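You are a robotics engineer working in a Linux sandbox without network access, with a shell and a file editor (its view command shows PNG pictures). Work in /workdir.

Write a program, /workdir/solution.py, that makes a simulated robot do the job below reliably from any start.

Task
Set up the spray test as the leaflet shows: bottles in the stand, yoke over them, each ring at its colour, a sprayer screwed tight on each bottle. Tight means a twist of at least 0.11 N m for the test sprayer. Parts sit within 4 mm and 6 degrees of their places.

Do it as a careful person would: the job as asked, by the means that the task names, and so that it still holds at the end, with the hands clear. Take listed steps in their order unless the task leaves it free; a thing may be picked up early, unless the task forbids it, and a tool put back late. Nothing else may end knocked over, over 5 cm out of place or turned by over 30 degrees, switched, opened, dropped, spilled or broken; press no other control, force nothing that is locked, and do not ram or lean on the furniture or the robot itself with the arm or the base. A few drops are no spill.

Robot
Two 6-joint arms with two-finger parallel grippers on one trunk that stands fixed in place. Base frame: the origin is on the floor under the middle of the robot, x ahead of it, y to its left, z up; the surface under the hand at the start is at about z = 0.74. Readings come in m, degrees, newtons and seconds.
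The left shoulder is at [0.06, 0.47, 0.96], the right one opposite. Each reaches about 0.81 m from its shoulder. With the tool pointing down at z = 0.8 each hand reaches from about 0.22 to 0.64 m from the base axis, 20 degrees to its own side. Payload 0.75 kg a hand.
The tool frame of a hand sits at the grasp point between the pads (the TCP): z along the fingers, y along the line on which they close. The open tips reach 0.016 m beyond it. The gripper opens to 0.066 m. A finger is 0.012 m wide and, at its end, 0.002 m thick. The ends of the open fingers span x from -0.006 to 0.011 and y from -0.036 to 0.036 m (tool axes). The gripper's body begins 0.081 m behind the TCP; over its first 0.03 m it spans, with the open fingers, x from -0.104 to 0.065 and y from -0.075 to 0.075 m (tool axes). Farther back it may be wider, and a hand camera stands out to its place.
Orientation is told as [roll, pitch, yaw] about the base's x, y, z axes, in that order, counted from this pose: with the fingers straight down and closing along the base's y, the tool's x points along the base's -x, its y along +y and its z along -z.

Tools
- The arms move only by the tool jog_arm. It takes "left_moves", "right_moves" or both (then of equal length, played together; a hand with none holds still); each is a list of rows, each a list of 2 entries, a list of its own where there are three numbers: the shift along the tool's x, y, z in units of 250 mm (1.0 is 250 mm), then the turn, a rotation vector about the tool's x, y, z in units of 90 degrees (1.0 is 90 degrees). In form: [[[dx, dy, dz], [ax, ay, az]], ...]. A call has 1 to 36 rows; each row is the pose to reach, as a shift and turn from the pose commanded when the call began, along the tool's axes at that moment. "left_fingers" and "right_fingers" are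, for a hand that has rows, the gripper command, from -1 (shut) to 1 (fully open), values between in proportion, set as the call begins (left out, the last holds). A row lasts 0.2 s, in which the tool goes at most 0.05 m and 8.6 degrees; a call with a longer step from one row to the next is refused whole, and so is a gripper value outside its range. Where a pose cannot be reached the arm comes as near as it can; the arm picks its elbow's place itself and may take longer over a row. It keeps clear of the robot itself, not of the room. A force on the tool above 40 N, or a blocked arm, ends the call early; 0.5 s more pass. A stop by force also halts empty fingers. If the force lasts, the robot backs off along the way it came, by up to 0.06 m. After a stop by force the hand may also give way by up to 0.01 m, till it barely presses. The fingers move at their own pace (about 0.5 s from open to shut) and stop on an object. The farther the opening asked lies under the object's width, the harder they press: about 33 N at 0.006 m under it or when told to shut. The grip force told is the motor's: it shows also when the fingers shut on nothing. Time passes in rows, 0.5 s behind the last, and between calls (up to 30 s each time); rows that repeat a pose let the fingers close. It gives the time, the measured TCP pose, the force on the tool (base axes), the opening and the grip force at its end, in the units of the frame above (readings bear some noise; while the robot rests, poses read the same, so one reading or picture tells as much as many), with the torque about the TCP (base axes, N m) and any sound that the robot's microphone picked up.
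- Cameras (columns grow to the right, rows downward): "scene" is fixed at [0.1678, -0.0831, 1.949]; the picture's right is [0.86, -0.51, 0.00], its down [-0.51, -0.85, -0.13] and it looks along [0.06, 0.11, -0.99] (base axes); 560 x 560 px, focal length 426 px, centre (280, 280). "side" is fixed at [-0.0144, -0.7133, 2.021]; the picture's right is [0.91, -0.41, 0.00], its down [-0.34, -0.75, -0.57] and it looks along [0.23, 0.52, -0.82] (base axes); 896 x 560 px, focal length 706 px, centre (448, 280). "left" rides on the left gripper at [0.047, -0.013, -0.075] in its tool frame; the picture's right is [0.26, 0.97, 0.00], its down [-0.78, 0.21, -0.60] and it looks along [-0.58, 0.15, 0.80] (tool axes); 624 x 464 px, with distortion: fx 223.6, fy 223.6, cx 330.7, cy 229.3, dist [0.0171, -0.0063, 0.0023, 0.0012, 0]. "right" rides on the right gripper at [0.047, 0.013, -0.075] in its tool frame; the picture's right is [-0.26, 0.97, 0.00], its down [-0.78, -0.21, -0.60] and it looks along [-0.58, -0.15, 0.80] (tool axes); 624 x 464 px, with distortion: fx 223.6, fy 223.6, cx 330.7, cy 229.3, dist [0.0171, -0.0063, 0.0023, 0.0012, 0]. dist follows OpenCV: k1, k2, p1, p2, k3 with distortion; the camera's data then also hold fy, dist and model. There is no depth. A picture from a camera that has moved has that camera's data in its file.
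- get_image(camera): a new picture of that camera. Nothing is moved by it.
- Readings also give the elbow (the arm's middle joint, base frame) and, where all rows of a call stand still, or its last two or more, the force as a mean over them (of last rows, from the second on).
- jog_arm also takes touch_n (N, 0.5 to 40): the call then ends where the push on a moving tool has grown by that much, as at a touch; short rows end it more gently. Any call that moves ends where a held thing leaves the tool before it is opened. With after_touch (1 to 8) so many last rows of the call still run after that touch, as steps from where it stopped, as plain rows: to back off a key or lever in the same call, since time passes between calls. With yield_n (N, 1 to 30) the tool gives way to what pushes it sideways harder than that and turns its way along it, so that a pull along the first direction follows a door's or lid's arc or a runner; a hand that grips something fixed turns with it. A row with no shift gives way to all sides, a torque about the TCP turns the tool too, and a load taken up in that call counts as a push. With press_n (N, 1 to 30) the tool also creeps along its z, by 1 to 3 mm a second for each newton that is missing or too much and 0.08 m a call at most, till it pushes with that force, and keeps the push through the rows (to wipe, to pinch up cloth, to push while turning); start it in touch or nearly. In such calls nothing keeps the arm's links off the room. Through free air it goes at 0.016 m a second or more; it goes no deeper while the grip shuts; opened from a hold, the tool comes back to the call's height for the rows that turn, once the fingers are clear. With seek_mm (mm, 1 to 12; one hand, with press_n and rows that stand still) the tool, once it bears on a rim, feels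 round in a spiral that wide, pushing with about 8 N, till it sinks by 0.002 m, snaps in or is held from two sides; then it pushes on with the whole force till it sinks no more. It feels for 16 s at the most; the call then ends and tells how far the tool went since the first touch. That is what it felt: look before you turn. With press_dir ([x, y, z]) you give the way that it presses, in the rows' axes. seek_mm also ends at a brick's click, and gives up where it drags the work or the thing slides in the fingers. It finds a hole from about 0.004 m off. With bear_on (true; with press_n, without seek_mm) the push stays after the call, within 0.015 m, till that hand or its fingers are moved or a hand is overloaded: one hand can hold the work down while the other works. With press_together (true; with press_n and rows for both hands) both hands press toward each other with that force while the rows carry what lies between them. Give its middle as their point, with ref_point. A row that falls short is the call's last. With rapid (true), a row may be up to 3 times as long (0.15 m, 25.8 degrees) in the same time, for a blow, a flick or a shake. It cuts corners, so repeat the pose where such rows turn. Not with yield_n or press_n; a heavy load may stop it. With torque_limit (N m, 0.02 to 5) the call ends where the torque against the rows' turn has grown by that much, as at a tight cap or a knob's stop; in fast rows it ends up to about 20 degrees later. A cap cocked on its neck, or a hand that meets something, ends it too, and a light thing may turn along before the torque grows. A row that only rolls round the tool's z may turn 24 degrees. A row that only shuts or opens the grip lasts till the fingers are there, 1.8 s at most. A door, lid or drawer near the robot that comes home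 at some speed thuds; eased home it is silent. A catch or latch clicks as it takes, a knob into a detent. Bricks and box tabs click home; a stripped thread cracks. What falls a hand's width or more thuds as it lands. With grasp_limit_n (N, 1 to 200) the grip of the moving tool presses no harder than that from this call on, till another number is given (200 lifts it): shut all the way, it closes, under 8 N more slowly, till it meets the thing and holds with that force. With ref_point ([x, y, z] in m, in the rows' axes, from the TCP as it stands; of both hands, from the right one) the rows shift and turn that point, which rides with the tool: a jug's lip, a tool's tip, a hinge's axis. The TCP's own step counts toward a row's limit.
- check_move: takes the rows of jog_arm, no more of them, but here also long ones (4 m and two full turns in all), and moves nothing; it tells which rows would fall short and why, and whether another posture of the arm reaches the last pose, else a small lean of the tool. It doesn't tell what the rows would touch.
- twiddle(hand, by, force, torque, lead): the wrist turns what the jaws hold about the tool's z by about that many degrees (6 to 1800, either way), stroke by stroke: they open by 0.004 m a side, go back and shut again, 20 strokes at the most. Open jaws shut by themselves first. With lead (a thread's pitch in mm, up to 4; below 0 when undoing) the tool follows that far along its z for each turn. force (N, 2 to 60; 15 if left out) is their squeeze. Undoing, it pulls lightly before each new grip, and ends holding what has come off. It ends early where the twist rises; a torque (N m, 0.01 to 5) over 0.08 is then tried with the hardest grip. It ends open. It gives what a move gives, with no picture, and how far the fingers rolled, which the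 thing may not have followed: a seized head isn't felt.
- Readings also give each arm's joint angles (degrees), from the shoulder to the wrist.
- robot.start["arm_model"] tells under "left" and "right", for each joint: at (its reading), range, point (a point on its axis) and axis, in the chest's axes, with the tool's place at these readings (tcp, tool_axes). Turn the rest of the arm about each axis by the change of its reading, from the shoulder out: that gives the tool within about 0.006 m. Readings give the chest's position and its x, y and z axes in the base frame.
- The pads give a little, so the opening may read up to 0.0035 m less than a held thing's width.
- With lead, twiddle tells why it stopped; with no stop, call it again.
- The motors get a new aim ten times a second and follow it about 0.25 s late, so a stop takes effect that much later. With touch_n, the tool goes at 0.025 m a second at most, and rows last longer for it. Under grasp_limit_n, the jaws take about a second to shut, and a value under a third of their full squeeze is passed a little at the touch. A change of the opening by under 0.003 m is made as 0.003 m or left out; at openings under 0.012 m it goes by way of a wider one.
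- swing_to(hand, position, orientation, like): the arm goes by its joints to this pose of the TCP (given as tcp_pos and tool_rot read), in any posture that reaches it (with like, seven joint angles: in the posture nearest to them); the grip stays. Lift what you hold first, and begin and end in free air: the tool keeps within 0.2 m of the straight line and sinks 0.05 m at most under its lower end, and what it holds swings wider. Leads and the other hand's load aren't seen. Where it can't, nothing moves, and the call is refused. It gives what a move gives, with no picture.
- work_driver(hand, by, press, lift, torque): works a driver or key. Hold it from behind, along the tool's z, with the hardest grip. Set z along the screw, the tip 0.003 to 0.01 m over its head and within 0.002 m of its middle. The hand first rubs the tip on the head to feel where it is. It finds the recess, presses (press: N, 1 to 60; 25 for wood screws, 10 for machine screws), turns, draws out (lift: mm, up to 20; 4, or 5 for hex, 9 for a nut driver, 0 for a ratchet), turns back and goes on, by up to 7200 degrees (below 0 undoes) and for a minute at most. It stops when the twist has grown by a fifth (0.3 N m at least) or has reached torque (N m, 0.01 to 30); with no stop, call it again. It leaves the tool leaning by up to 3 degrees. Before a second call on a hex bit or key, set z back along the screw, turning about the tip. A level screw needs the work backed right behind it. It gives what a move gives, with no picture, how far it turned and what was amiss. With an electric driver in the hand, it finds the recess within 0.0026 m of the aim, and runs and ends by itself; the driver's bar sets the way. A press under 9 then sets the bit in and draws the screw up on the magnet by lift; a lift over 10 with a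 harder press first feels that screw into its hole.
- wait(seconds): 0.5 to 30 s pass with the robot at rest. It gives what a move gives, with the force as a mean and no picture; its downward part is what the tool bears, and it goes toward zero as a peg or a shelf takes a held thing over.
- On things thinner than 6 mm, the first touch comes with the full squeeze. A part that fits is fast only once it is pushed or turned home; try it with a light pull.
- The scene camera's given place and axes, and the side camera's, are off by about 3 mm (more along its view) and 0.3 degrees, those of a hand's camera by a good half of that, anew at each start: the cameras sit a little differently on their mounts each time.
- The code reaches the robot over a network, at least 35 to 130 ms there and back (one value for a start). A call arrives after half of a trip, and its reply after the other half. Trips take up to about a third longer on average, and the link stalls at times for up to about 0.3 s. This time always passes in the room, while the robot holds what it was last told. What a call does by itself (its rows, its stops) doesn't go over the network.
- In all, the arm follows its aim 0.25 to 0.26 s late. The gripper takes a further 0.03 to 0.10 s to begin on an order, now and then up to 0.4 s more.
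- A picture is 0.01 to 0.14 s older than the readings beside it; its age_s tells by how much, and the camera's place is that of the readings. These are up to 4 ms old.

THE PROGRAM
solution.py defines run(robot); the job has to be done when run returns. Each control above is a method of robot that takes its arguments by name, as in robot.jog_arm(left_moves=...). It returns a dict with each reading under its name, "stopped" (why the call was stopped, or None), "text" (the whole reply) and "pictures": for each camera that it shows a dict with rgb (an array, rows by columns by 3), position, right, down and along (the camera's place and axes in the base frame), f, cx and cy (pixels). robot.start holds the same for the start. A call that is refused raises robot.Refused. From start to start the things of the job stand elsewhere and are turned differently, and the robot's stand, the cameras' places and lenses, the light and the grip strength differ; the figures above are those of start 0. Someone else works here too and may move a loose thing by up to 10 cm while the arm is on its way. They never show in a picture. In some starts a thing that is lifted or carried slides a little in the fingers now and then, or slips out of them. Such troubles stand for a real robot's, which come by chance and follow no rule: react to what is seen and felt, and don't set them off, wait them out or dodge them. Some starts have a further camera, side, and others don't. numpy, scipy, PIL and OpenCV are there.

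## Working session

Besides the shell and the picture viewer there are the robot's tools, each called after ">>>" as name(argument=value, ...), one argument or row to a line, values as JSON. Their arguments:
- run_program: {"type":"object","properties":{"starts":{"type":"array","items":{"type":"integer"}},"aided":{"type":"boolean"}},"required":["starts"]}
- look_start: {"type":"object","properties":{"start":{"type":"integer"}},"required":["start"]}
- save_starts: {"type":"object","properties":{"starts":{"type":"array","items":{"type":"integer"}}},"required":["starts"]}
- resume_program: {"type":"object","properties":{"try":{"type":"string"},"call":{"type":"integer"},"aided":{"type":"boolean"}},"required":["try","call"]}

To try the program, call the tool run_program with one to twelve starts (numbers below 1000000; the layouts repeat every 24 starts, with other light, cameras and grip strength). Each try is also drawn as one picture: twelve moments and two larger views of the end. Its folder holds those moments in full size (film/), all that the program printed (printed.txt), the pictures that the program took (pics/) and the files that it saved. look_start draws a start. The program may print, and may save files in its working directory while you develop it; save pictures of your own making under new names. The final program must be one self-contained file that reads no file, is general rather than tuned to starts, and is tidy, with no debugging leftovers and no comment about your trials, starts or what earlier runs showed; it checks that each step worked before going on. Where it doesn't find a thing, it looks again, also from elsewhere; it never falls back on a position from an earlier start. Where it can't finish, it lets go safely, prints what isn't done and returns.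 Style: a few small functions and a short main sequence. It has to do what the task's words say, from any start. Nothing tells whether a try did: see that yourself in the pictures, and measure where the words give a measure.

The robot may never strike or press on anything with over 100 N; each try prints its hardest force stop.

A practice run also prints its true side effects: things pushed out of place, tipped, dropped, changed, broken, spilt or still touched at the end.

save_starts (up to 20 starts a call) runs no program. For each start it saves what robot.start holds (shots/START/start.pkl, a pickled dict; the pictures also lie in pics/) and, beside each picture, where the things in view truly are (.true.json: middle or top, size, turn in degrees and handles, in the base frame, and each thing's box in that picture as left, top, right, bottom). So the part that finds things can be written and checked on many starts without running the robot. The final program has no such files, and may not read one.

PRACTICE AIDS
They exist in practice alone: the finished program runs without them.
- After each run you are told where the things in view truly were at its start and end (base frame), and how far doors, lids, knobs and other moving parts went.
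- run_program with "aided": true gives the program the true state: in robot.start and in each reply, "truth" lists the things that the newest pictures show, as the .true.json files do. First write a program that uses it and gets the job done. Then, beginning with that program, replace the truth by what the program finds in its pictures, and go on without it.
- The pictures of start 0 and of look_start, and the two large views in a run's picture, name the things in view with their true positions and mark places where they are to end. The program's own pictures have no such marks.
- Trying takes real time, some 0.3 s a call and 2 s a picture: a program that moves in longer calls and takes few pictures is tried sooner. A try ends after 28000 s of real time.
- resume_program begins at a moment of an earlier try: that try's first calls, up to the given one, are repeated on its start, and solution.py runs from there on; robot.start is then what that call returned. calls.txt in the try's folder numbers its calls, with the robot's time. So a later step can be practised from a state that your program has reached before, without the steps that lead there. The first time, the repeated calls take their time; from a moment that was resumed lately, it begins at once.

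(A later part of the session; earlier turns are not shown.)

```bash
cd /workdir; cat src/c_vision.py src/d_arm.py
```

```text
from b_shapes import *


# ---------------------------------------------------------------- pictures

# Bounds on log(red / green), log(green / blue) and log brightness, each counted from the table top's.
COLOURS = {'purple': ((-0.12, -3, -3), (0.12, -0.42, 1)), 'blue': ((-2, -3, -3), (-0.13, -0.36, 1)),
           'green': ((-3, -0.05, -3), (-0.22, 2, 1)), 'red': ((0.18, -0.4, -3), (3, 0.2, 1)),
           'yellow': ((-0.15, 0.2, -3), (0.22, 3, 1)), 'pale': ((-0.11, -0.18, -0.7), (-0.015, -0.05, 1)),
           'white': ((-0.13, -0.36, -0.7), (-0.03, -0.14, 1)), 'grey': ((-0.17, -0.32, -0.5), (-0.06, -0.15, 0.15)),
           'dark': ((-0.17, -0.32, -3), (-0.03, -0.1, -0.42))}
DULL = ('pale', 'white', 'grey', 'dark')


class Thing:
    def __init__(self, name, shape, place=None):
        self.name, self.shape, self.pose, self.last, self.share = name, shape, place, place, 0.0
        self.turned, self.tight = 0.0, False
        self.spots, self.shunts = np.zeros((0, 4, 4)), 0

    def points(self):
        return carry(self.pose, self.shape.points)

    def middle(self):
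        return carry(self.pose, self.shape.middle)

    def forget(self):
        if self.pose is not None:
            self.pose, self.last = None, self.pose


def cast(faces, points):
    """For points in a camera's frame, the share of the way to each at which the first face is met."""
    faces = faces[np.linalg.det(faces) < -1e-16]
    if not len(faces):
        return np.full(len(points), np.inf)
    a, b, c = (points.astype(np.float32) @ rows.T for rows in inv(faces).transpose(2, 0, 1).astype(np.float32))
    return 1 / np.where(np.minimum(np.minimum(a, b), c) >= 0, a + b + c, 0).max(1).clip(1e-9)


def camera_pose(picture):
    axes = np.transpose([picture[k] for k in ('right', 'down', 'along')])
    return pose(picture['position'], Rotation.from_matrix(axes).as_matrix())


class View:
    """A picture, the place it was taken from, and the parts of the robot that stand in it."""

    def __init__(self, picture, place, table=None):
        self.pose, self.screens = place, []
        self.f, self.centre = picture['f'], np.array([picture['cx'], picture['cy']]) - 0.5
        self.rgb = picture['rgb']
        self.size = np.array(self.rgb.shape[1::-1])
        if picture.get('dist') is not None:
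            K = np.array([[self.f, 0, self.centre[0]], [0, self.f, self.centre[1]], [0, 0, 1]])
            maps = cv2.initUndistortRectifyMap(K, np.array(picture['dist']), None, K, self.size, cv2.CV_32FC2)
            self.rgb = cv2.remap(self.rgb, *maps, cv2.INTER_CUBIC, borderMode=cv2.BORDER_REPLICATE)
        soft = cv2.GaussianBlur(self.rgb.astype(np.float32), (0, 0), 0.65)
        lab = cv2.cvtColor(soft / 255, cv2.COLOR_RGB2Lab) * np.float32([1, 1.5, 1.5])
        gx, gy = (cv2.Scharr(lab, -1, *d, scale=1 / 32) for d in ((1, 0), (0, 1)))
        self.tensor = np.dstack([(gx * gx).sum(2), (gx * gy).sum(2), (gy * gy).sum(2)])
        r, g, b = np.log(soft[::2, ::2] + 6).transpose(2, 0, 1)
        self.tint = np.dstack([r - g, g - b, (r + g + b) / 3])
        self.glare = soft[::2, ::2].min(2) > 238
        self.table = self.table_tint() if table is None else table
        self.depths = {}

    def table_tint(self):
        x, y = grid(np.arange(0.25, 0.7, 0.01), np.arange(-0.5, 0.5, 0.01))
        pixels = self.pixels(self.local(np.c_[x, y, TABLE + 0 * x]))
        tint = self.tint[tuple((pixels[self.inside(pixels)] / 2).astype(int).T[::-1])]
        warm = (tint[:, 1] > np.percentile(tint[:, 1], 90) - 0.06) & (tint[:, 2] > np.percentile(tint[:, 2], 90) - 0.5)
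        return np.median(tint[warm], 0)

    def local(self, points):
        return carry(inv(self.pose), points)

    def pixels(self, local):
        return local[..., :2] * (self.f / np.maximum(local[..., 2:], 1e-4)) + self.centre

    def rays(self, pixels):
        return np.c_[(pixels - self.centre) / self.f, np.ones(len(pixels))]

    def inside(self, pixels, border=5):
        return np.all((pixels > border) & (pixels < self.size - 1 - border), -1)

    def hidden(self, points, things, slack=0.003):
        """Which points lie behind one of these things or a part of the robot."""
        local = self.local(points)
        distance = norm(local, axis=1)
        hidden = np.zeros(len(points), bool)
        for thing in [*self.screens, *things]:
            M = inv(self.pose) @ thing.pose
            middle, radius = carry(M, thing.shape.middle), thing.shape.radius
            near = ~hidden & (norm(np.cross(local, middle), axis=1) < radius * distance) & (norm(middle) - radius < distance)
            if near.any():
                hidden[near] = cast(carry(M, thing.shape.faces), local[near]) < 1 - slack / distance[near]
        return hidden

    def depth(self, thing):
        """Window of the half-size picture that a thing takes up, and its depth there."""
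        M = inv(self.pose) @ thing.pose
        if id(thing) not in self.depths or np.abs(self.depths[id(thing)][0] - M).max() > 1e-3:
            depth = np.full(self.tint.shape[:2], np.inf, np.float32)
            for faces in (carry(M, faces) for faces in thing.shape.solids):
                pixels = self.pixels(faces.reshape(-1, 3)) / 2
                (u0, v0), (u1, v1) = np.clip([pixels.min(0), pixels.max(0) + 2], 0, depth.shape[::-1]).astype(int)
                if faces[..., 2].max() > 0 and u1 > u0 and v1 > v0:
                    v, u = grid(np.arange(v0, v1), np.arange(u0, u1))
                    depth[v, u] = np.minimum(depth[v, u], cast(faces, self.rays(np.c_[u, v] * 2.0)))
            u, v, w, h = cv2.boundingRect((depth < 10).astype(np.uint8))
            self.depths[id(thing)] = M, np.s_[v:v + h, u:u + w], depth[v:v + h, u:u + w].copy()
        return self.depths[id(thing)][1:]

    def evidence(self, colours, known):
        """Maps of how far each pixel speaks for each colour, leaving aside what the known things explain, and of their depth."""
        maps = []
        for colour in colours:
            low, high = np.array(COLOURS[colour]) + self.table
            margin = np.minimum(self.tint - low, high - self.tint) / ([0.02, 0.03, 0.15] if colour in DULL else [0.05, 0.1, 0.2])
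            maps.append(np.where(self.glare & (colour in ('pale', 'white')), 0.6, margin.min(2).clip(-0.6, 1)).astype(np.float32))
        nearest = np.full(self.tint.shape[:2], np.inf, np.float32)
        for thing in [*self.screens, *known]:
            window, depth = self.depth(thing)
            nearest[window] = np.minimum(nearest[window], depth)
            for colour, values in zip(colours, maps):
                if colour in DULL or colour in thing.shape.palette or thing.shape is LEAFLET:
                    values[window][depth < 10] = values[window][depth < 10].clip(None, 0.2)
        return np.array(maps), nearest

    def edges(self, thing, others, most=350, framed=True):
        """Points and directions of the thing's edges that can be seen from here, in its own frame."""
        p, along, first, second, sharp = thing.shape.edges.transpose(1, 0, 2)
        sight = carry(inv(thing.pose), self.pose[:3, 3]) - p
        first, second = (first * sight).sum(1) > 0, (second * sight).sum(1) > 0
        k = np.flatnonzero((first != second) | (first & (sharp[:, 0] > 0)))[:3 * most]
        k = k[np.abs((unit(sight[k]) * along[k]).sum(1)) < 0.97]
        k = k[self.inside(self.pixels(self.local(carry(thing.pose, p[k]))))] if framed else k
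        k = k[~self.hidden(carry(thing.pose, p[k]), [thing, *others])][:most]
        return p[k], along[k]

    def across(self, place, points, along):
        """Pixels of edge points, the direction across each edge, and how a shift in the room moves it that way."""
        local = self.local(carry(place, points))
        pixels = self.pixels(local)
        d = unit(self.pixels(self.local(carry(place, points + 1e-4 * along))) - pixels)
        n = np.c_[-d[:, 1], d[:, 0]]
        z = local[:, 2:].clip(1e-3)
        return pixels, n, (np.c_[n, -(n * local[:, :2] / z).sum(1)] * self.f / z) @ self.pose[:3, :3].T

    def match(self, pixels, n, reach):
        """How far along n the likeliest edge of the picture lies from each pixel, and how clear it is (0 to 1)."""
        s = np.arange(-np.ceil(2.5 * reach + 1), np.ceil(2.5 * reach + 1) + 0.1, 0.5)
        samples = (pixels[:, None] + s[:, None] * n[:, None]).astype(np.float32)
        xx, xy, yy = cv2.remap(self.tensor, samples, None, cv2.INTER_CUBIC).transpose(2, 0, 1)
        square = (xx * n[:, :1] ** 2 + 2 * xy * n[:, :1] * n[:, 1:] + yy * n[:, 1:] ** 2).clip(0)
        g = np.sqrt(square)
        clear = (g - np.sqrt((xx + yy - square).clip(0)) - 0.3).clip(0)
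        clear = (clear / (clear + 1.5))[:, 1:-1] * (g[:, 1:-1] >= np.maximum(g[:, :-2], g[:, 2:]))
        i, k = np.arange(len(n)), (clear * np.exp(-0.5 * (s[1:-1] / reach) ** 2)).argmax(1)
        a, b, c = g[i, k], g[i, k + 1], g[i, k + 2]
        return s[k + 1] + 0.25 * (a - c) / np.minimum(a - 2 * b + c, -1e-6) * (clear[i, k] > 0), clear[i, k]

    def pull(self, place, edges, reach):
        """How a thing's pose would have to change to fit the picture: Jacobian, misses and weights."""
        pixels, n, lever = self.across(place, *edges)
        return np.c_[lever, np.cross(edges[0] @ place[:3, :3].T, lever)], *self.match(pixels, n, reach)


# ---------------------------------------------------------------- fitting shapes to pictures

def spread(mm, degrees):
    """Uncertainty of a pose: mm along and degrees about three axes, each one number or three."""
    return np.r_[np.broadcast_to(mm, 3) / 1000, rad(np.broadcast_to(degrees, 3))]


FREE = spread(30, 30)
STANDING = spread((30, 30, 0.3), (0.2, 0.2, 30))


class Fit:
    """Moves a thing till its edges lie on those in the views, keeping within doubt (told in a frame) of where it was."""

    def __init__(self, thing, views, others, doubt=FREE, frame=None, reaches=(4, 3, 2, 1.5, 1, 1)):
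        start, root = thing.pose, np.eye(6)
        if frame is not None:
            root[:3, 3:] = np.cross(np.eye(3), start[:3, 3] - frame[:3, 3])
            root = np.kron(np.eye(2), frame[:3, :3].T) @ root
        prior = root.T / doubt ** 2 @ root
        self.share, self.count, self.information = 0.0, 0, np.zeros((6, 6))
        for k, reach in enumerate(reaches):
            if k % 2 == 0:
                seen = [(view, edges) for view in views for edges in [view.edges(thing, others)] if len(edges[0]) > 8]
            if not seen:
                return
            J, miss, clear = (np.concatenate(a) for a in zip(*(view.pull(thing.pose, edges, reach) for view, edges in seen)))
            step, offset = np.zeros(6), gap(start, thing.pose)
            for _ in range(4):
                weighted = J.T * clear / 4 / (1 + ((miss - J @ step) / reach) ** 2) ** 2
                step = np.linalg.solve(weighted @ J + prior, weighted @ miss - prior @ offset)
            thing.pose = nudge(thing.pose, step)
        self.share, self.count = np.mean((clear > 0.2) & (np.abs(miss - J @ step) < np.maximum(0.9, 0.0006 * norm(J[:, :3], axis=1)))), len(miss)
        self.information = weighted @ J


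class Search:
    """Finds a shape in several views by its colours."""

    def __init__(self, shape, views, known):
        self.shape, self.views, self.known = shape, views, known
        self.maps = [view.evidence(shape.palette, known) for view in views]

    def votes(self, points, colours):
        """Sum over the views of what speaks for these colours at these points, and the number of views that see each."""
        total, count = np.zeros((2, *points.shape[:-1]), np.float32)
        for view, (maps, nearest) in zip(self.views, self.maps):
            M = np.float32(np.array([[view.f / 2, 0, view.centre[0] / 2 + 0.5], [0, view.f / 2, view.centre[1] / 2 + 0.5], [0, 0, 1]])
                           @ inv(view.pose)[:3])
            u, v, z = (M[:, :3] @ np.float32(points).reshape(-1, 3).T + M[:, 3:]).reshape(3, *total.shape)
            z = np.maximum(z, 1e-3)
            u, v, (h, w) = u / z, v / z, nearest.shape
            seen = (u > 0) & (u < w) & (v > 0) & (v < h)
            index = (v.astype(np.int32) * w + u.astype(np.int32)) * seen
            seen &= z < nearest.take(index) + 0.004
            total += maps.take(index + colours * (h * w)) * seen
            count += seen
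        return total, count

    def score(self, poses):
        points, colours = self.shape.probes
        batches = np.array_split(poses, len(poses) // 2000 + 1)
        return np.concatenate([self.votes(carry(M, points), colours)[0].mean(1) for M in batches])

    def agreement(self, place):
        """Mean evidence for the shape at this place (-0.6 to 1), and from how many views it is seen on average."""
        total, count = self.votes(carry(place, self.shape.probes[0]), self.shape.probes[1])
        return total.sum() / max(count.sum(), 1), count.mean()

    def climb(self, poses, doubt, keep=5):
        """The best few of these poses, each improved by ever smaller random steps."""
        points, best = self.shape.probes[0], []
        ranked = poses[np.argsort(-self.score(poses))[:300]]
        while len(ranked) and len(best) < keep:
            best.append(ranked[0] @ pose(self.shape.middle))
            ranked = ranked[norm(carry(ranked, points) - carry(ranked[0], points), axis=2).mean(1) > 0.4 * self.shape.radius]
        best = np.array(best)
        for size in np.geomspace(1, 0.12, 9):
            steps = rng.normal(0, size, (len(best), 70, 6)) * doubt
            steps[:, 0] = 0
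            tries = nudge(np.repeat(best, 70, 0), steps.reshape(-1, 6))
            scores = self.score(tries @ pose(-self.shape.middle)).reshape(-1, 70)
            best = tries[scores.argmax(1) + 70 * np.arange(len(best))]
        return best @ pose(-self.shape.middle)

    def best(self, poses, doubt, frame=None):
        """The one of these poses that fits best by edges and colours once it is fitted, as a thing."""
        found = []
        for place in poses:
            thing = Thing('', self.shape, place)
            thing.share = Fit(thing, self.views, self.known, doubt, frame, (5, 4, 3, 2, 1.5, 1)).share
            found.append((thing, thing.share + 0.3 * self.agreement(thing.pose)[0]))
        return max(found, key=lambda row: row[1])[0]


class OutlineSearch(Search):
    """Finds a large shape by its edges, too; from the typical pose it shows about the same ones."""

    def __init__(self, shape, views, known, typical):
        super().__init__(shape, views, known)
        self.fields = []
        for view in views:
            xx, xy, yy = view.tensor.transpose(2, 0, 1)
            field = cv2.GaussianBlur(np.dstack([xx - yy, 2 * xy]) / (xx + yy + 9)[..., None], (0, 0), 1.8)
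            self.fields.append((field.view(np.complex64)[..., 0], *view.edges(Thing('', shape, typical), [], 110, False)))

    def score(self, poses):
        total = 0.15 * super().score(poses)
        for view, (field, points, along) in zip(self.views, self.fields):
            for batch in np.array_split(np.arange(len(poses)), len(poses) // 2000 + 1):
                a, b = (view.pixels(view.local(carry(poses[batch], p))) for p in (points, points + 0.001 * along))
                u, v = np.moveaxis(np.clip(a + 0.5, 0, view.size - 1).astype(int), 2, 0)
                total[batch] -= ((field[v, u] * (unit(b - a) @ [1, -1j]) ** 2).real * view.inside(a)).sum(1) / 110
        return total
from c_vision import *


# ---------------------------------------------------------------- arms

OPEN = 0.066
PARKED = rad([-65, -20, 105, 0, 92, 0])
ARM_DOUBT = np.r_[rad([0.8, 0.8, 0.8, 2, 2, 2]), spread(10, (0.5, 0.5, 1)), spread(1.8, 0.2)]


def hand_balls():
    """Balls (x, y, z, radius) that cover one finger, counted from its inner face, and those that cover the rest of the hand."""
    layers = ((14, -4, 9, 0, 3), (10, -5, 9, 0.3, 4.5), (5, -7, 10, 0.8, 7), (-2, -9, 11, 1.5, 10), (-12, -13, 14, 2.3, 15),
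              (-25, -18, 18, 3.4, 22), (-42, -25, 24, 5, 28), (-62, -32, 32, 6, 29))
    finger = [(x, y0 + r, z, r) for z, x0, x1, y0, y1 in layers for r in [(y1 - y0) / 2]
              for x in np.linspace(x0 + r, x1 - r, max(2, int((x1 - x0) / (1.6 * r))))]
    body = [(x, y, -93, 19) for y in np.linspace(-60, 60, 7) for x in (-14, 12)]
    body += [(x, side * y, z, r) for x, y, z, r in ((50, 13, -83, 15), (48, 8, -105, 20), (-80, 12, -118, 22), (-97, 12, -120, 22))
             for side in (1, -1)]
    body += [(-22, 0, -112, 24), (5, 0, -118, 26), (0, 0, -145, 28), (-55, 0, -122, 20)]
    return np.array(finger) / 1000, np.array(body) / 1000


FINGER_BALLS, BODY_BALLS = hand_balls()


def gripper_balls(width):
    finger = FINGER_BALLS + [0, width / 2, 0, 0]
    return np.concatenate([BODY_BALLS, finger, finger * [1, -1, 1, 1]])


def finger_poses(width):
    return [np.diag([1.0, side, 1, 1]) @ shift(y=width / 2) for side in (1, -1)]


class Arm:
    """One arm. Poses are true ones: errors holds what its joints, its base and its camera are off by."""

    def __init__(self, robot, side):
        self.robot, self.side = robot, side
        self.flip = np.diag([1.0, -1 if side == 'left' else 1, 1, 1])
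        self.errors, self.bias = np.zeros(18), np.zeros((2, 6))
        self.read(robot.start)
        self.mount = inv(self.nominal(self.q)) @ camera_pose(robot.start['pictures'][side])
        self.goal, self.aim, self.sure = self.q, self.nominal(self.q), False
        self.load = self.hold = self.grasp = self.origin = None

    def parked(self):
        return np.abs(self.goal - PARKED).max() < 0.1

    def nominal(self, q):
        return self.flip @ chain(q)[6] @ self.flip

    def base(self, errors=None):
        return nudge(pose(), (self.errors if errors is None else errors)[6:12])

    def frames(self, q, errors=None):
        errors = self.errors if errors is None else errors
        return self.base(errors) @ self.flip @ chain(q + errors[:6]) @ self.flip

    def tool(self, q=None):
        return self.frames(self.q if q is None else q)[6]

    def camera(self, q, errors=None):
        return self.frames(q, errors)[6] @ nudge(self.mount, (self.errors if errors is None else errors)[12:])

    def solve(self, M, slack=0.0):
        """Joint readings at which the tool has this pose; NaN where there are none within slack of the limits."""
        q = posture(self.flip @ inv(self.base()) @ M @ self.flip) - self.errors[:6]
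        return np.where(np.all((q > LIMITS[:, 0] - slack) & (q < LIMITS[:, 1] + slack), -1, keepdims=True), q, np.nan)

    def body(self, q, width):
        """The arm as things that hide others in a picture."""
        F = self.frames(q)
        fingers = [Thing('finger', FINGER, F[6] @ M) for M in finger_poses(width)]
        return fingers + [Thing('palm', PALM, F[6]), Thing('upper arm', LIMB, F[1] @ turn(1, CROOK)),
                          Thing('forearm', LIMB, F[2] @ turn(1, np.pi / 2))]

    def track(self, M):
        """Refines the joint readings, which are told coarsely, with the tool pose as read."""
        F, weights = chain(self.q), np.array([10, 10, 10, 1, 1, 1])
        axes = F[np.arange(6), :3, AXES]
        J = np.c_[np.cross(axes, F[6, :3, 3] - F[:6, :3, 3]), axes] * weights
        self.q = self.q + np.linalg.solve(J @ J.T + 0.5 * np.eye(6), J @ (gap(F[6], self.flip @ M @ self.flip) * weights))

    def read(self, reply):
        value = {key[len(self.side) + 1:]: v for key, v in reply.items() if key.startswith(self.side + '_')}
        self.q, self.width, self.force = rad(np.delete(value['joint angles'], 2)), value['gripper_width'], np.array(value['ft_force'])
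        self.track(pose(value['tcp_pos'], Rotation.from_euler('xyz', value['tool_rot'], degrees=True).as_matrix()) @ DOWN)
        if getattr(self, 'load', None):
            self.load.pose = self.tool() @ inv(self.grasp)

    def command(self, q, way=0.0):
        """What to ask of the joints so that they come to q while turning the given ways (-1 to 1)."""
        middle, half = friction_band(q)
        return q - middle + way * half - (self.bias[0] * (1 + way) + self.bias[1] * (1 - way)) / 2

    def anchor(self):
        """Commands the present pose outright, so that the shifts of later calls count from a known one."""
        q = self.command(self.q)
        M = self.nominal(q)
        try:
            self.read(self.robot.swing_to(hand=self.side, position=M[:3, 3].tolist(), like=np.insert(deg(q), 2, 0).tolist(),
                                          orientation=Rotation.from_matrix((M @ DOWN)[:3, :3]).as_euler('xyz', degrees=True).tolist()))
            self.aim, self.sure, self.goal = M, True, self.q
        except self.robot.Refused:
            pass

    def send(self, commands, **options):
        poses, last = [], self.aim
        for M in self.nominal(np.array(commands)):
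            step = gap(last, M)
            n = int(max(norm(step[:3]) / 0.048, norm(step[3:]) / rad(8.4))) + 1
            poses, last = poses + [nudge(last, step * k / n) for k in range(1, n + 1)], M
        for i in range(0, len(poses), 36):
            rows = gap(pose(), inv(self.aim) @ poses[i:i + 36]).reshape(-1, 2, 3) / [[0.25], [np.pi / 2]]
            reply = self.robot.jog_arm(**{self.side + '_moves': rows.tolist()}, **options)
            self.read(reply)
            self.aim = poses[i:i + 36][-1]
            if reply['stopped'] or 'out of reach' in reply['text']:
                self.aim, self.goal, self.sure = self.nominal(self.command(self.q)), self.q, False
                raise Setback(f'the {self.side} arm was stopped: {reply["stopped"] or "out of reach"}')

    def pace(self, path, speed):
        """Joint angles along a path, one set for each row, slowing down toward its end."""
        path = np.array([self.goal, *path])
        q = np.concatenate([np.linspace(a, b, 12, endpoint=False) for a, b in zip(path, path[1:])] + [path[-1:]])
        M = self.nominal(q)
        steps = gap(M[:-1], M[1:])
        s = np.r_[0, np.cumsum(np.maximum(norm(steps[:, :3], axis=1), norm(steps[:, 3:], axis=1) * 0.3) + 1e-9)]
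        marks, step = [s[-1]], 0.0012
        while marks[-1] > step:
            marks.append(marks[-1] - step)
            step = min(step * 1.7, speed)
        return np.transpose([np.interp(marks[::-1], s, column) for column in q.T])

    def follow(self, path, speed=0.04, learn=0.25):
        """Goes along a path of joint angles, making up for sag and friction."""
        commands, last, way = [], self.q, np.zeros(6)
        for q in self.pace(path, speed):
            way, last = np.clip(way + (q - last) / rad(0.08), -1, 1), q
            commands.append(self.command(q, way))
        self.goal = last
        self.send(commands + [commands[-1], self.command(last)])
        miss = np.clip(self.q - last, -rad(0.5), rad(0.5))
        self.bias += learn * miss * np.maximum([way, -way], 0)

    def line(self, target, speed=0.015, learn=0.25):
        """Moves the tool straight to a pose."""
        start = self.tool(self.goal)
        step = gap(start, target)
        n = int(max(norm(step[:3]) / 0.012, norm(step[3:]) / 0.08)) + 1
        path = self.solve(nudge(start, step * np.linspace(0, 1, n + 1)[1:, None]), rad(2.5))
        if np.isnan(path).any():
            raise Setback(f'the {self.side} arm cannot go straight there')
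        self.follow(path, speed, learn)

    def miss(self):
        """Shift and turn that the tool is off its goal."""
        return gap(self.tool(self.goal), self.tool())

    def feel(self, target, stage=0.015):
        """Moves the tool straight to a pose in short stages; gives how far from it something held the tool back, else 0."""
        start = self.tool(self.goal)
        way = gap(start, target)
        n = int(norm(way[:3]) / stage) + 1
        for k in range(1, n + 1):
            self.line(nudge(start, way * k / n), 0.007, 0.0)
            note('   feel miss', self.miss()[:3] * 1000, deg(self.miss()[3:]), 'force', self.force)
            if self.miss()[:3] @ unit(way[:3]) < -0.006:
                self.goal = self.q
                return norm(gap(self.tool(), target)[:3])
        return 0.0

    def grip(self, width):
        self.goal = self.q
        self.send([self.command(self.goal)] * 3, **{self.side + '_fingers': float(np.clip(2 * width / OPEN - 1, -1, 1))})


# ---------------------------------------------------------------- keeping clear

def travel(a, b):
    """About how far the arm's parts sweep between two sets of joint angles, in units of half a metre."""
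    return norm((a - b) * [1, 1, 0.8, 0.45, 0.45, 0.3], axis=-1)


class Room:
    """Distances from an arm to the things on the table, the table itself, the robot and its other arm."""

    def __init__(self, arm, clouds, other):
        self.arm, self.cloud = arm, np.concatenate(clouds)
        self.tree = cKDTree(self.cloud, balanced_tree=False, compact_nodes=False)
        self.top = self.cloud[:, 2].max()
        self.other = cKDTree(np.concatenate([thing.points() for thing in other]))

    def distance(self, points):
        """From points to the things and the table; all that is beyond 0.08 m counts as that."""
        distance = np.minimum(points[..., 2] - TABLE, 0.08)
        low = (points[..., 2] < self.top + 0.08) & (distance > 0)
        distance[low] = np.minimum(distance[low], self.tree.query(points[low], distance_upper_bound=0.08)[0])
        return distance

    def clearance(self, q, balls):
        """For each set of joint angles, the least room around the forearm and the balls that ride with the tool."""
        F = self.arm.frames(q)
        elbow, wrist = F[2, :, None, :3, 3], F[4, :, None, :3, 3]
        hand = carry(F[6], balls[:, :3])
        centres = np.concatenate([hand, elbow + (wrist - elbow) * np.linspace(0.2, 1.06, 7)[:, None]], 1)
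        radii = np.r_[balls[:, 3], [0.047] * 7]
        x, y, z = np.moveaxis(carry(self.arm.flip @ inv(self.arm.base()), centres), -1, 0)
        platform = np.hypot((x - 0.177).clip(0), (z - 0.83).clip(0)) - 0.015
        trunk = np.hypot((np.hypot(x - SHOULDER[0], y - SHOULDER[1]) - 0.09).clip(0), (z - 1.02).clip(0))
        room = (np.minimum(np.minimum(platform, trunk), self.distance(centres)) - radii).min(1)
        for a, b, radius in ((elbow, wrist, 0.018), (F[1, :, None, :3, 3], elbow, 0.04)):
            t = (((hand - a) * (b - a)).sum(2, keepdims=True) / 0.09).clip(0, 1)
            room = np.minimum(room, 10 * (norm(hand - a - t * (b - a), axis=2) - balls[:, 3] - radius).min(1))
        return np.minimum(room, self.other.query(centres[:, ::4], distance_upper_bound=0.2)[0].min(1) - 0.09)

    def route(self, target, balls):
        """Joint angles to pass through on a short, clear way to the target; None where there is none.
        Ways are grown from both ends till they meet, and may be the narrower the longer that takes."""
        arm, ends = self.arm, np.array([self.arm.goal, target])
        near, margin = self.clearance(ends, balls) - 0.002, 0.018

        def free(a, b):
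            q = np.linspace(a, b, int(travel(a, b) / 0.016) + 2)[::-1]
            allowed = (near + 0.08 * travel(q[:, None], ends)).min(1).clip(None, margin)
            return all(np.all(self.clearance(q[part], balls) > allowed[part]) for part in (np.s_[::6], np.s_[:]))

        def shortened(way):
            k = next(k for k in range(len(way) - 1, 0, -1) if k == 1 or free(way[0], way[k]))
            return [way[0], *(shortened(way[k:]) if k < len(way) - 1 else way[-1:])]

        if free(*ends):
            return [target]
        trees, found = [[[q]] for q in ends], []
        for k in range(1500):
            margin, own, far = max(0.018 - 2e-5 * k, 0.005), trees[k % 2], trees[1 - k % 2]
            way = max((own[i] for i in rng.integers(len(own), size=2)), key=lambda way: arm.tool(way[-1])[2, 3])
            if rng.random() < 0.65:
                q = arm.solve(nudge(arm.tool(way[-1]), rng.normal(size=6) * spread(35, rng.choice([0, 8])) + [0, 0, 0.03, 0, 0, 0]))
            else:
                q = np.clip(way[-1] + (ends[1 - k % 2] - way[-1]) * rng.random(6) + rng.normal([0, -0.2, 0, 0, 0, 0], 0.15), *LIMITS.T)
            if not np.isnan(q[0]) and free(way[-1], q):
                own.append([*way, q])
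                rest = min(far, key=lambda rest: travel(rest[-1], q))
                if free(q, rest[-1]):
                    found.append(np.array(shortened([*way, q, *rest[::-1]][::1 - 2 * (k % 2)])))
            if len(found) > 5 or (found and k > 150):
                return min(found, key=lambda way: np.sum(travel(way[1:], way[:-1]) + 0.1))[1:]
```

```bash
cd /workdir; cat src/e_cell.py src/f_find.py
```

```text
from d_arm import *


# ---------------------------------------------------------------- what is known of the table

EASY = rad([20, 15, 85, 0, 85, 0])
SIGHT = turn(0, rad(-25))  # brings the middle of a hand camera's free field onto its axis


class Cell:
    """The robot, the things as last seen, and the pictures taken since anything was moved."""

    def __init__(self, robot):
        self.robot = robot
        self.arms = [Arm(robot, 'left'), Arm(robot, 'right')]
        self.fixed = {name: camera_pose(p) for name, p in robot.start['pictures'].items() if name not in ('left', 'right')}
        self.tints, self.views, self.fixtures, self.parts = {}, [], [], []
        self.stand = self.leaflet = None
        self.unseen, self.mishaps = [], np.zeros((0, 4, 4))

    def cover(self, height):
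        """Keeps the arms above this height while there may be things that are not known, and higher where the leaflet may be."""
        x, y = grid(np.arange(0.18, 0.9, 0.015), np.arange(-0.7, 0.7, 0.015))
        self.unseen = [np.c_[x, y, np.where((x < 0.56) | (self.leaflet in self.fixtures), height, 1.01)]]

    def things(self, but=()):
        return [thing for thing in self.fixtures + self.parts if thing not in but and thing.pose is not None]

    def over_table(self, points, margin):
        x, y, _ = np.moveaxis(points - self.stand.pose[:3, 3], -1, 0)
        return (x > margin - 0.19) & (x < 0.48 - margin) & (np.abs(y) < 0.6 - margin)

    def wariness(self, tools):
        """A cost for each tool pose that is near those in which something went wrong."""
        near = np.abs(tools[:, None] - self.mishaps)[..., :3, :] < [0.3, 0.3, 0.3, 0.012]
        return 2.0 * near.all((2, 3)).sum(1)

    def room(self, arm, but=(), alone=False, coming=()):
        """The room around an arm, but for some things and with those to come; alone, the other arm counts as parked."""
        other = self.arms[arm is self.arms[0]]
        clouds = [thing.points() for thing in [*self.things([arm.load, *but]), *coming]]
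        return Room(arm, clouds + self.unseen, other.body(PARKED if alone else other.q, OPEN))

    def picture(self, camera):
        """A new view from a fixed camera, given by its name, or from an arm's."""
        name = getattr(camera, 'side', camera)
        picture = self.robot.get_image(camera=name)['pictures'][name]
        if name != camera:
            camera.track(camera_pose(picture) @ inv(camera.mount))
        view = View(picture, self.fixed[name] if name == camera else camera.camera(camera.q), self.tints.get(name))
        view.camera, view.q, view.postures = camera, getattr(camera, 'q', None), [(arm.q, arm.width) for arm in self.arms]
        self.views = self.views[-35:] + [self.screen(view)]
        return view

    def screen(self, view):
        """Tells a view where the robot stood in it."""
        bodies = [arm.body(*state) for arm, state in zip(self.arms, view.postures)]
        view.screens, view.depths = [Thing('platform', PLATFORM, pose()), *bodies[0], *bodies[1]], {}
        return view

    def go(self, arm, q):
        """Takes an arm to these joint angles by a clear way; the other one makes room first."""
        other = self.arms[arm is self.arms[0]]
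        if np.isnan(q).any():
            raise Setback(f'the {arm.side} arm cannot reach there')
        if not other.parked() and q is not PARKED:
            self.go(other, PARKED)
        if not arm.sure:
            arm.anchor()
        path = self.room(arm).route(q, carried_balls(arm))
        if path is None:
            raise Setback(f'no clear way for the {arm.side} arm')
        for stop in path:
            arm.follow([stop], 0.028 if arm.load else 0.042)

    def park(self):
        for arm in self.arms:
            if not arm.parked():
                self.go(arm, PARKED)

    def overview(self):
        """Parks both arms and takes a picture with each fixed camera."""
        self.park()
        return [self.picture(name) for name in self.fixed]


def thinned(shape):
    return shape.points[np.unique(np.floor(shape.points / 0.012) @ [1, 1e3, 1e6], return_index=True)[1]]


def carried_balls(arm):
    balls = gripper_balls(arm.width)
    if arm.load is None:
        return balls
    points = thinned(arm.load.shape)
    return np.r_[balls, np.c_[carry(inv(arm.grasp), points), np.full(len(points), 0.004)]]


def viewpoints(cell, arm, target, near, far, steep=(35, 88), n=1500):
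    """Joint angles at which the arm's camera sees the target from between near and far, and the camera's places."""
    azimuth, roll = rng.uniform(-np.pi, np.pi, (2, n))
    cameras = (pose(target) @ turn(2, azimuth) @ turn(1, np.pi / 2 + rad(rng.uniform(*steep, n)))
               @ shift(z=-rng.uniform(near, far, n)) @ turn(2, roll) @ SIGHT)
    q = arm.solve(cameras @ inv(arm.mount))
    keep = np.flatnonzero(~np.isnan(q[:, 0]) & (np.abs(q[:, 3]) < 2) & (q[:, 4] < 1.9) & (q[:, 2] > 0.6))[:250]
    keep = keep[cell.room(arm).clearance(q[keep], gripper_balls(OPEN)) > 0.025] if len(keep) else keep
    return q[keep], cameras[keep, :3, 3]


def tour(cell, arm, stops):
    """Takes a picture at each of these joint angles, the nearest first."""
    views, stops = [], list(stops)
    while stops:
        try:
            cell.go(arm, stops.pop(np.argmin(travel(np.array(stops), arm.goal))))
            views.append(cell.picture(arm))
        except Setback:
            pass
    return views


def find_upright(shape, views, known, middle, x, y, yaw):
    """Finds a large thing that stands on the table within x, y (m) and yaw (degrees) of the middle pose."""
    x, y, yaw = grid(np.arange(-x, x, 0.01), np.arange(-y, y, 0.01), rad(np.arange(-yaw, yaw + 1, 4)))
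    search = OutlineSearch(shape, views, known, middle)
    return search.best(search.climb(middle @ shift(x, y) @ turn(2, yaw), spread((5, 5, 0), (0, 0, 2))), STANDING)


def find_fixtures(cell):
    """Finds the stand, the rack beside it and the leaflet with the fixed cameras. The stand then counts as exactly known."""
    views = cell.overview()
    cell.stand = find_upright(STAND, views, [], shift(0.43, 0, TABLE), 0.2, 0.3, 12)
    if cell.stand.share < 0.35:
        raise Setback('the stand is not to be seen')
    rack = Thing('rack', RACK, cell.stand.pose @ shift(0.03, -0.305))
    for name, view in zip(cell.fixed, views):
        seen = Thing('stand', STAND, cell.stand.pose)
        Fit(seen, [view], [rack], spread((10, 10, 2), (0.1, 0.1, 0.5)), reaches=(6, 5, 4, 3, 2, 1.5, 1, 1))
        view.pose = cell.fixed[name] = cell.stand.pose @ inv(seen.pose) @ view.pose
        cell.tints[name] = view.table
    cell.fixtures = [cell.stand, rack]
    cell.leaflet = find_upright(LEAFLET, views, cell.fixtures, cell.stand.pose @ shift(0.29), 0.12, 0.25, 28)
    if cell.leaflet.share > 0.35:
        cell.fixtures.append(cell.leaflet)


def stand_sighting(cell, view, rough):
    """The stand's pose in the camera's frame and a square root of what that view tells of it."""
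    seen, others = Thing('stand', STAND, cell.stand.pose), cell.things([cell.stand])
    if rough:
        turns = np.c_[np.zeros((600, 3)), rng.normal(0, rad(3), (600, 3))]
        poses = nudge(view.pose, turns) @ inv(view.pose) @ seen.pose
        search = OutlineSearch(STAND, [view], [], seen.pose)
        seen = search.best(search.climb(poses, spread(3, 1), 2), spread(12, 3))
    fit = Fit(seen, [view], others, spread(8, 2) if rough else spread(3, 0.6), reaches=(4, 3, 2, 1.5, 1, 1) if rough else (1.5, 1, 1))
    values, vectors = np.linalg.eigh(fit.information)
    return inv(view.pose) @ seen.pose, (vectors * np.sqrt(values.clip(0))).T * (fit.share > 0.45), fit.share


def adjust(cell, arm, views, rough):
    """Sets the arm's errors so that all its views show the stand in one place. Gives the number of views that agree."""
    sightings, roots, shares = (np.array(a) for a in zip(*(stand_sighting(cell, view, rough) for view in views)))
    q = np.array([view.q for view in views])

    def misses(errors):
        return np.einsum('kij,kj->ki', roots, gap(cell.stand.pose, arm.camera(q, errors) @ sightings))

    for scale in (300, 30, 10, 4, 3, 3):
        miss = misses(arm.errors)
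        weights = 1 / np.sqrt(1 + (miss ** 2).sum(1, keepdims=True) / scale ** 2)
        J = np.array([((misses(arm.errors + step * 1e-3) - miss) * weights).ravel() * 1e3 for step in np.diag(ARM_DOUBT)])
        arm.errors = arm.errors - ARM_DOUBT * np.linalg.solve(J @ J.T + np.eye(18), J @ (miss * weights).ravel() + arm.errors / ARM_DOUBT)
    for view in views:
        cell.screen(view).pose = arm.camera(view.q)
    note(arm.side, 'shares', shares, 'misses', norm(misses(arm.errors), axis=1))
    return np.sum((shares > 0.45) & (norm(misses(arm.errors), axis=1) < 5))


def calibrate(cell, arm):
    """Looks at the stand from many postures and learns where the hand truly is."""
    views = []
    for count in (9, 5, 5):
        q, _ = viewpoints(cell, arm, carry(cell.stand.pose, [0, 0, 0.034]), 0.22, 0.36, n=5000)
        stops = [view.q for view in views] or [q[0]]
        while len(stops) < len(views) + count:
            stops.append(q[travel(q[:, None], np.array(stops)).min(1).argmax()])
        views += tour(cell, arm, stops[len(views):])
        cell.tints[arm.side] = np.median([view.table for view in views], 0)
        for view in views:
            view.table = cell.tints[arm.side]
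        adjust(cell, arm, views, True)
        if adjust(cell, arm, views, False) >= 7:
            return
    raise Setback(f'the {arm.side} camera does not find the stand')


def sweep(cell, arm, targets, near=0.22, far=0.32):
    """Takes a picture of each of these points, each from as far as may be from where the pictures so far were taken."""
    stops, places = [], [view.pose[:3, 3] for view in cell.views] + [np.zeros(3)]
    for target in targets:
        q, cameras = viewpoints(cell, arm, target, near, far)
        if len(q):
            k = (norm(cameras[:, None] - places, axis=2).min(1).clip(0, 0.2) - 0.06 * travel(q, EASY)).argmax()
            stops, places = stops + [q[k]], places + [cameras[k]]
    return tour(cell, arm, stops)


def table_spots(cell, arm):
    """Points that cover the part of the table on an arm's side."""
    x, y = grid([0.28, 0.42, 0.56], np.array([0.22, 0.48]) * -arm.flip[1, 1])
    return np.c_[x, y + cell.stand.pose[1, 3] / 2, np.full(6, TABLE + 0.03)]
from e_cell import *


# ---------------------------------------------------------------- finding the parts

SIDEWAYS = turn(0, np.pi / 2)
RESTS = {BOTTLE: [pose(), SIDEWAYS], SPRAYER: [pose(), SIDEWAYS, inv(SIDEWAYS)]}
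SURE = 0.55  # share of a part's edges that has to be found


def anchors(cell, search, colour):
    """The points over the table that have this colour of the shape's in most views, with their scores."""
    found = [np.zeros((0, 3))]
    for view, (maps, _) in zip(search.views, search.maps):
        rays = view.rays(np.argwhere(maps[colour] > 0.4)[:, ::-1] * 2.0) @ view.pose[:3, :3].T
        rays = rays[rays[:, 2] < -0.1]
        rays, eye = rays / rays[:, 2:], view.pose[:3, 3]
        rays = rng.permutation(rays[cell.over_table(eye + rays * (TABLE + 0.03 - eye[2]), -0.04)])[:50]
        found.append((eye + rays[:, None] * (TABLE + np.arange(0.004, 0.19, 0.004) - eye[2])[:, None]).reshape(-1, 3))
    points = np.concatenate(found)
    points = points[cell.over_table(points, -0.02)]
    total, seen = search.votes(points, colour)
    score, best = total / (seen + 2), []
    while len(best) < 12 and len(score) and score.max() > 0.2:
        best.append((score.max(), points[score.argmax()], colour))
        score[norm(points - best[-1][1], axis=1) < np.clip(0.5 * search.shape.radius, 0.02, 0.04)] = -1
    return best


def guesses(shape, anchor, colour, n, tilts):
    """Poses that bring some point of that colour to the anchor, tilted about so much from a way that the shape rests."""
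    rests = np.array(RESTS.get(shape, [pose()]))
    M = turn(2, rng.uniform(-np.pi, np.pi, n)) @ rests[rng.integers(len(rests), size=n)]
    M = nudge(M, np.c_[np.zeros((n, 3)), rng.normal(size=(n, 3)) * rng.choice(tilts, (n, 1))])
    return pose(anchor) @ M @ pose(-rng.choice(shape.points[shape.colours == shape.palette[colour]], n))


def lowest(shape, poses):
    return (poses[..., 2, :3] @ shape.points[::7].T).min(-1) + poses[..., 2, 3]


def match_at(search, anchor, colour):
    """The best fit of a shape at an anchor. It is tried resting on the table, then at any height, then at any tilt."""
    shape, found = search.shape, []
    for n, tilts, steps in ((800, [0], spread((5, 5, 0), (0, 0, 8))), (800, [0], spread(5, (0, 0, 8))), (4000, [0.15, 0.5, 2], spread(5, 8))):
        poses = guesses(shape, anchor, colour, n, tilts)
        if not steps[2]:
            poses[:, 2, 3] += TABLE - lowest(shape, poses)
        poses = poses[lowest(shape, poses) > TABLE - 0.008]
        if len(poses):
            found.append(search.best(search.climb(poses, steps, 3), FREE))
            if shape is BOTTLE:
                found.append(search.best(found[-1].pose @ turn(2, rad([-30, 30])), FREE))
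        best = max(found, key=lambda thing: thing.share)
        if best.share > 0.66:
            break
    return best


def best_views(views, point, count):
    """The views that see a point nearest and from the most different directions."""
    views = [view for view in views if view.inside(view.pixels(view.local(point)), 20) and not view.hidden(point[None], [])[0]]
    sights, chosen = np.array([view.pose[:3, 3] - point for view in views]).reshape(-1, 3), []
    merit = np.array([view.f for view in views]) / norm(sights, axis=1).clip(0.25)
    for _ in range(min(count, len(views))):
        chosen.append(merit.argmax())
        merit *= norm(unit(sights) - unit(sights[chosen[-1]]), axis=1).clip(0, 0.6) + 1e-3
        merit[chosen] = -1
    return [views[k] for k in chosen]


def discover(cell, part, barren):
    """Looks for a part all over the table in the present views. barren gathers the anchors that led to nothing."""
    shape, known = part.shape, cell.things()
    search = Search(shape, cell.views, known)
    keys = [k for k, colour in enumerate(shape.palette) if colour not in DULL] or [0]
    for _, anchor, colour in sorted((row for k in keys for row in anchors(cell, search, k)), key=lambda row: -row[0]):
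        views = best_views(cell.views, anchor, 7)
        if len(barren) < 10 and len(views) > 1 and all(norm(anchor - point) > 0.012 for point in barren):
            near = Search(shape, views, known)
            thing = match_at(near, anchor, colour)
            agreement, seen = near.agreement(thing.pose)
            note(part.name, 'anchor', anchor, 'share %.2f agreement %.2f views %.1f' % (thing.share, agreement, seen))
            if seen > 1.4 and agreement > 0.2 and thing.share > (0.4 if shape in RINGS.values() and agreement > 0.55 else SURE):
                part.pose, part.share = thing.pose, thing.share
                return refine(cell, part, views)
            barren.append(anchor)


def refine(cell, part, views):
    """Fits a part anew; one that lies about flat on the table is taken to do so exactly."""
    others = cell.things([part])
    part.share = Fit(part, views, others, spread(4, 6), reaches=(2, 1.5, 1, 1)).share
    if part.shape in RINGS.values() and lean(part.pose) > np.pi / 2:
        part.pose = part.pose @ shift(z=0.01) @ turn(0, np.pi)
    if part.shape is not SPRAYER and lean(part.pose) < 0.004 / part.shape.radius and abs(part.pose[2, 3] - TABLE) < 0.004:
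        part.pose = shift(*part.pose[:2, 3], TABLE) @ turn(2, heading(part.pose))
        part.share = Fit(part, views, others, STANDING, reaches=(1.5, 1)).share


def missing(cell):
    return [part for part in cell.parts if part.pose is None]


def discover_all(cell):
    barren = {}
    for part in missing(cell):
        discover(cell, part, barren.setdefault(part.shape, []))


def review(cell, views, parts):
    """Forgets the places of those parts that these views show not to be there. Gives those that they do show there."""
    there = []
    for part in [part for part in parts if part.pose is not None]:
        near = [view for view in best_views(views, part.middle(), 4) if norm(view.pose[:3, 3] - part.middle()) < 0.42]
        seen, others = Thing('', part.shape, part.pose), cell.things([part])
        fit = Fit(seen, near, others, spread(0.6, 1), pose(part.middle()), (1.5, 1))
        if fit.count > 30:
            agreement, visible = Search(part.shape, near, others).agreement(part.pose)
            note('review', part.name, part.middle(), 'count %d share %.2f agreement %.2f visible %.2f' % (fit.count, fit.share, agreement, visible))
            if fit.share > 0.45:
                there.append(part)
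            elif visible > 0.5 and (fit.share < 0.3 or agreement < 0):
                part.forget()
    return there


def list_parts():
    return ([Thing('yoke', YOKE)] + [Thing('bottle', BOTTLE) for _ in LANES] + [Thing('sprayer', SPRAYER) for _ in LANES]
            + [Thing(f'{colour} ring', shape) for colour, shape in RINGS.items()])
```

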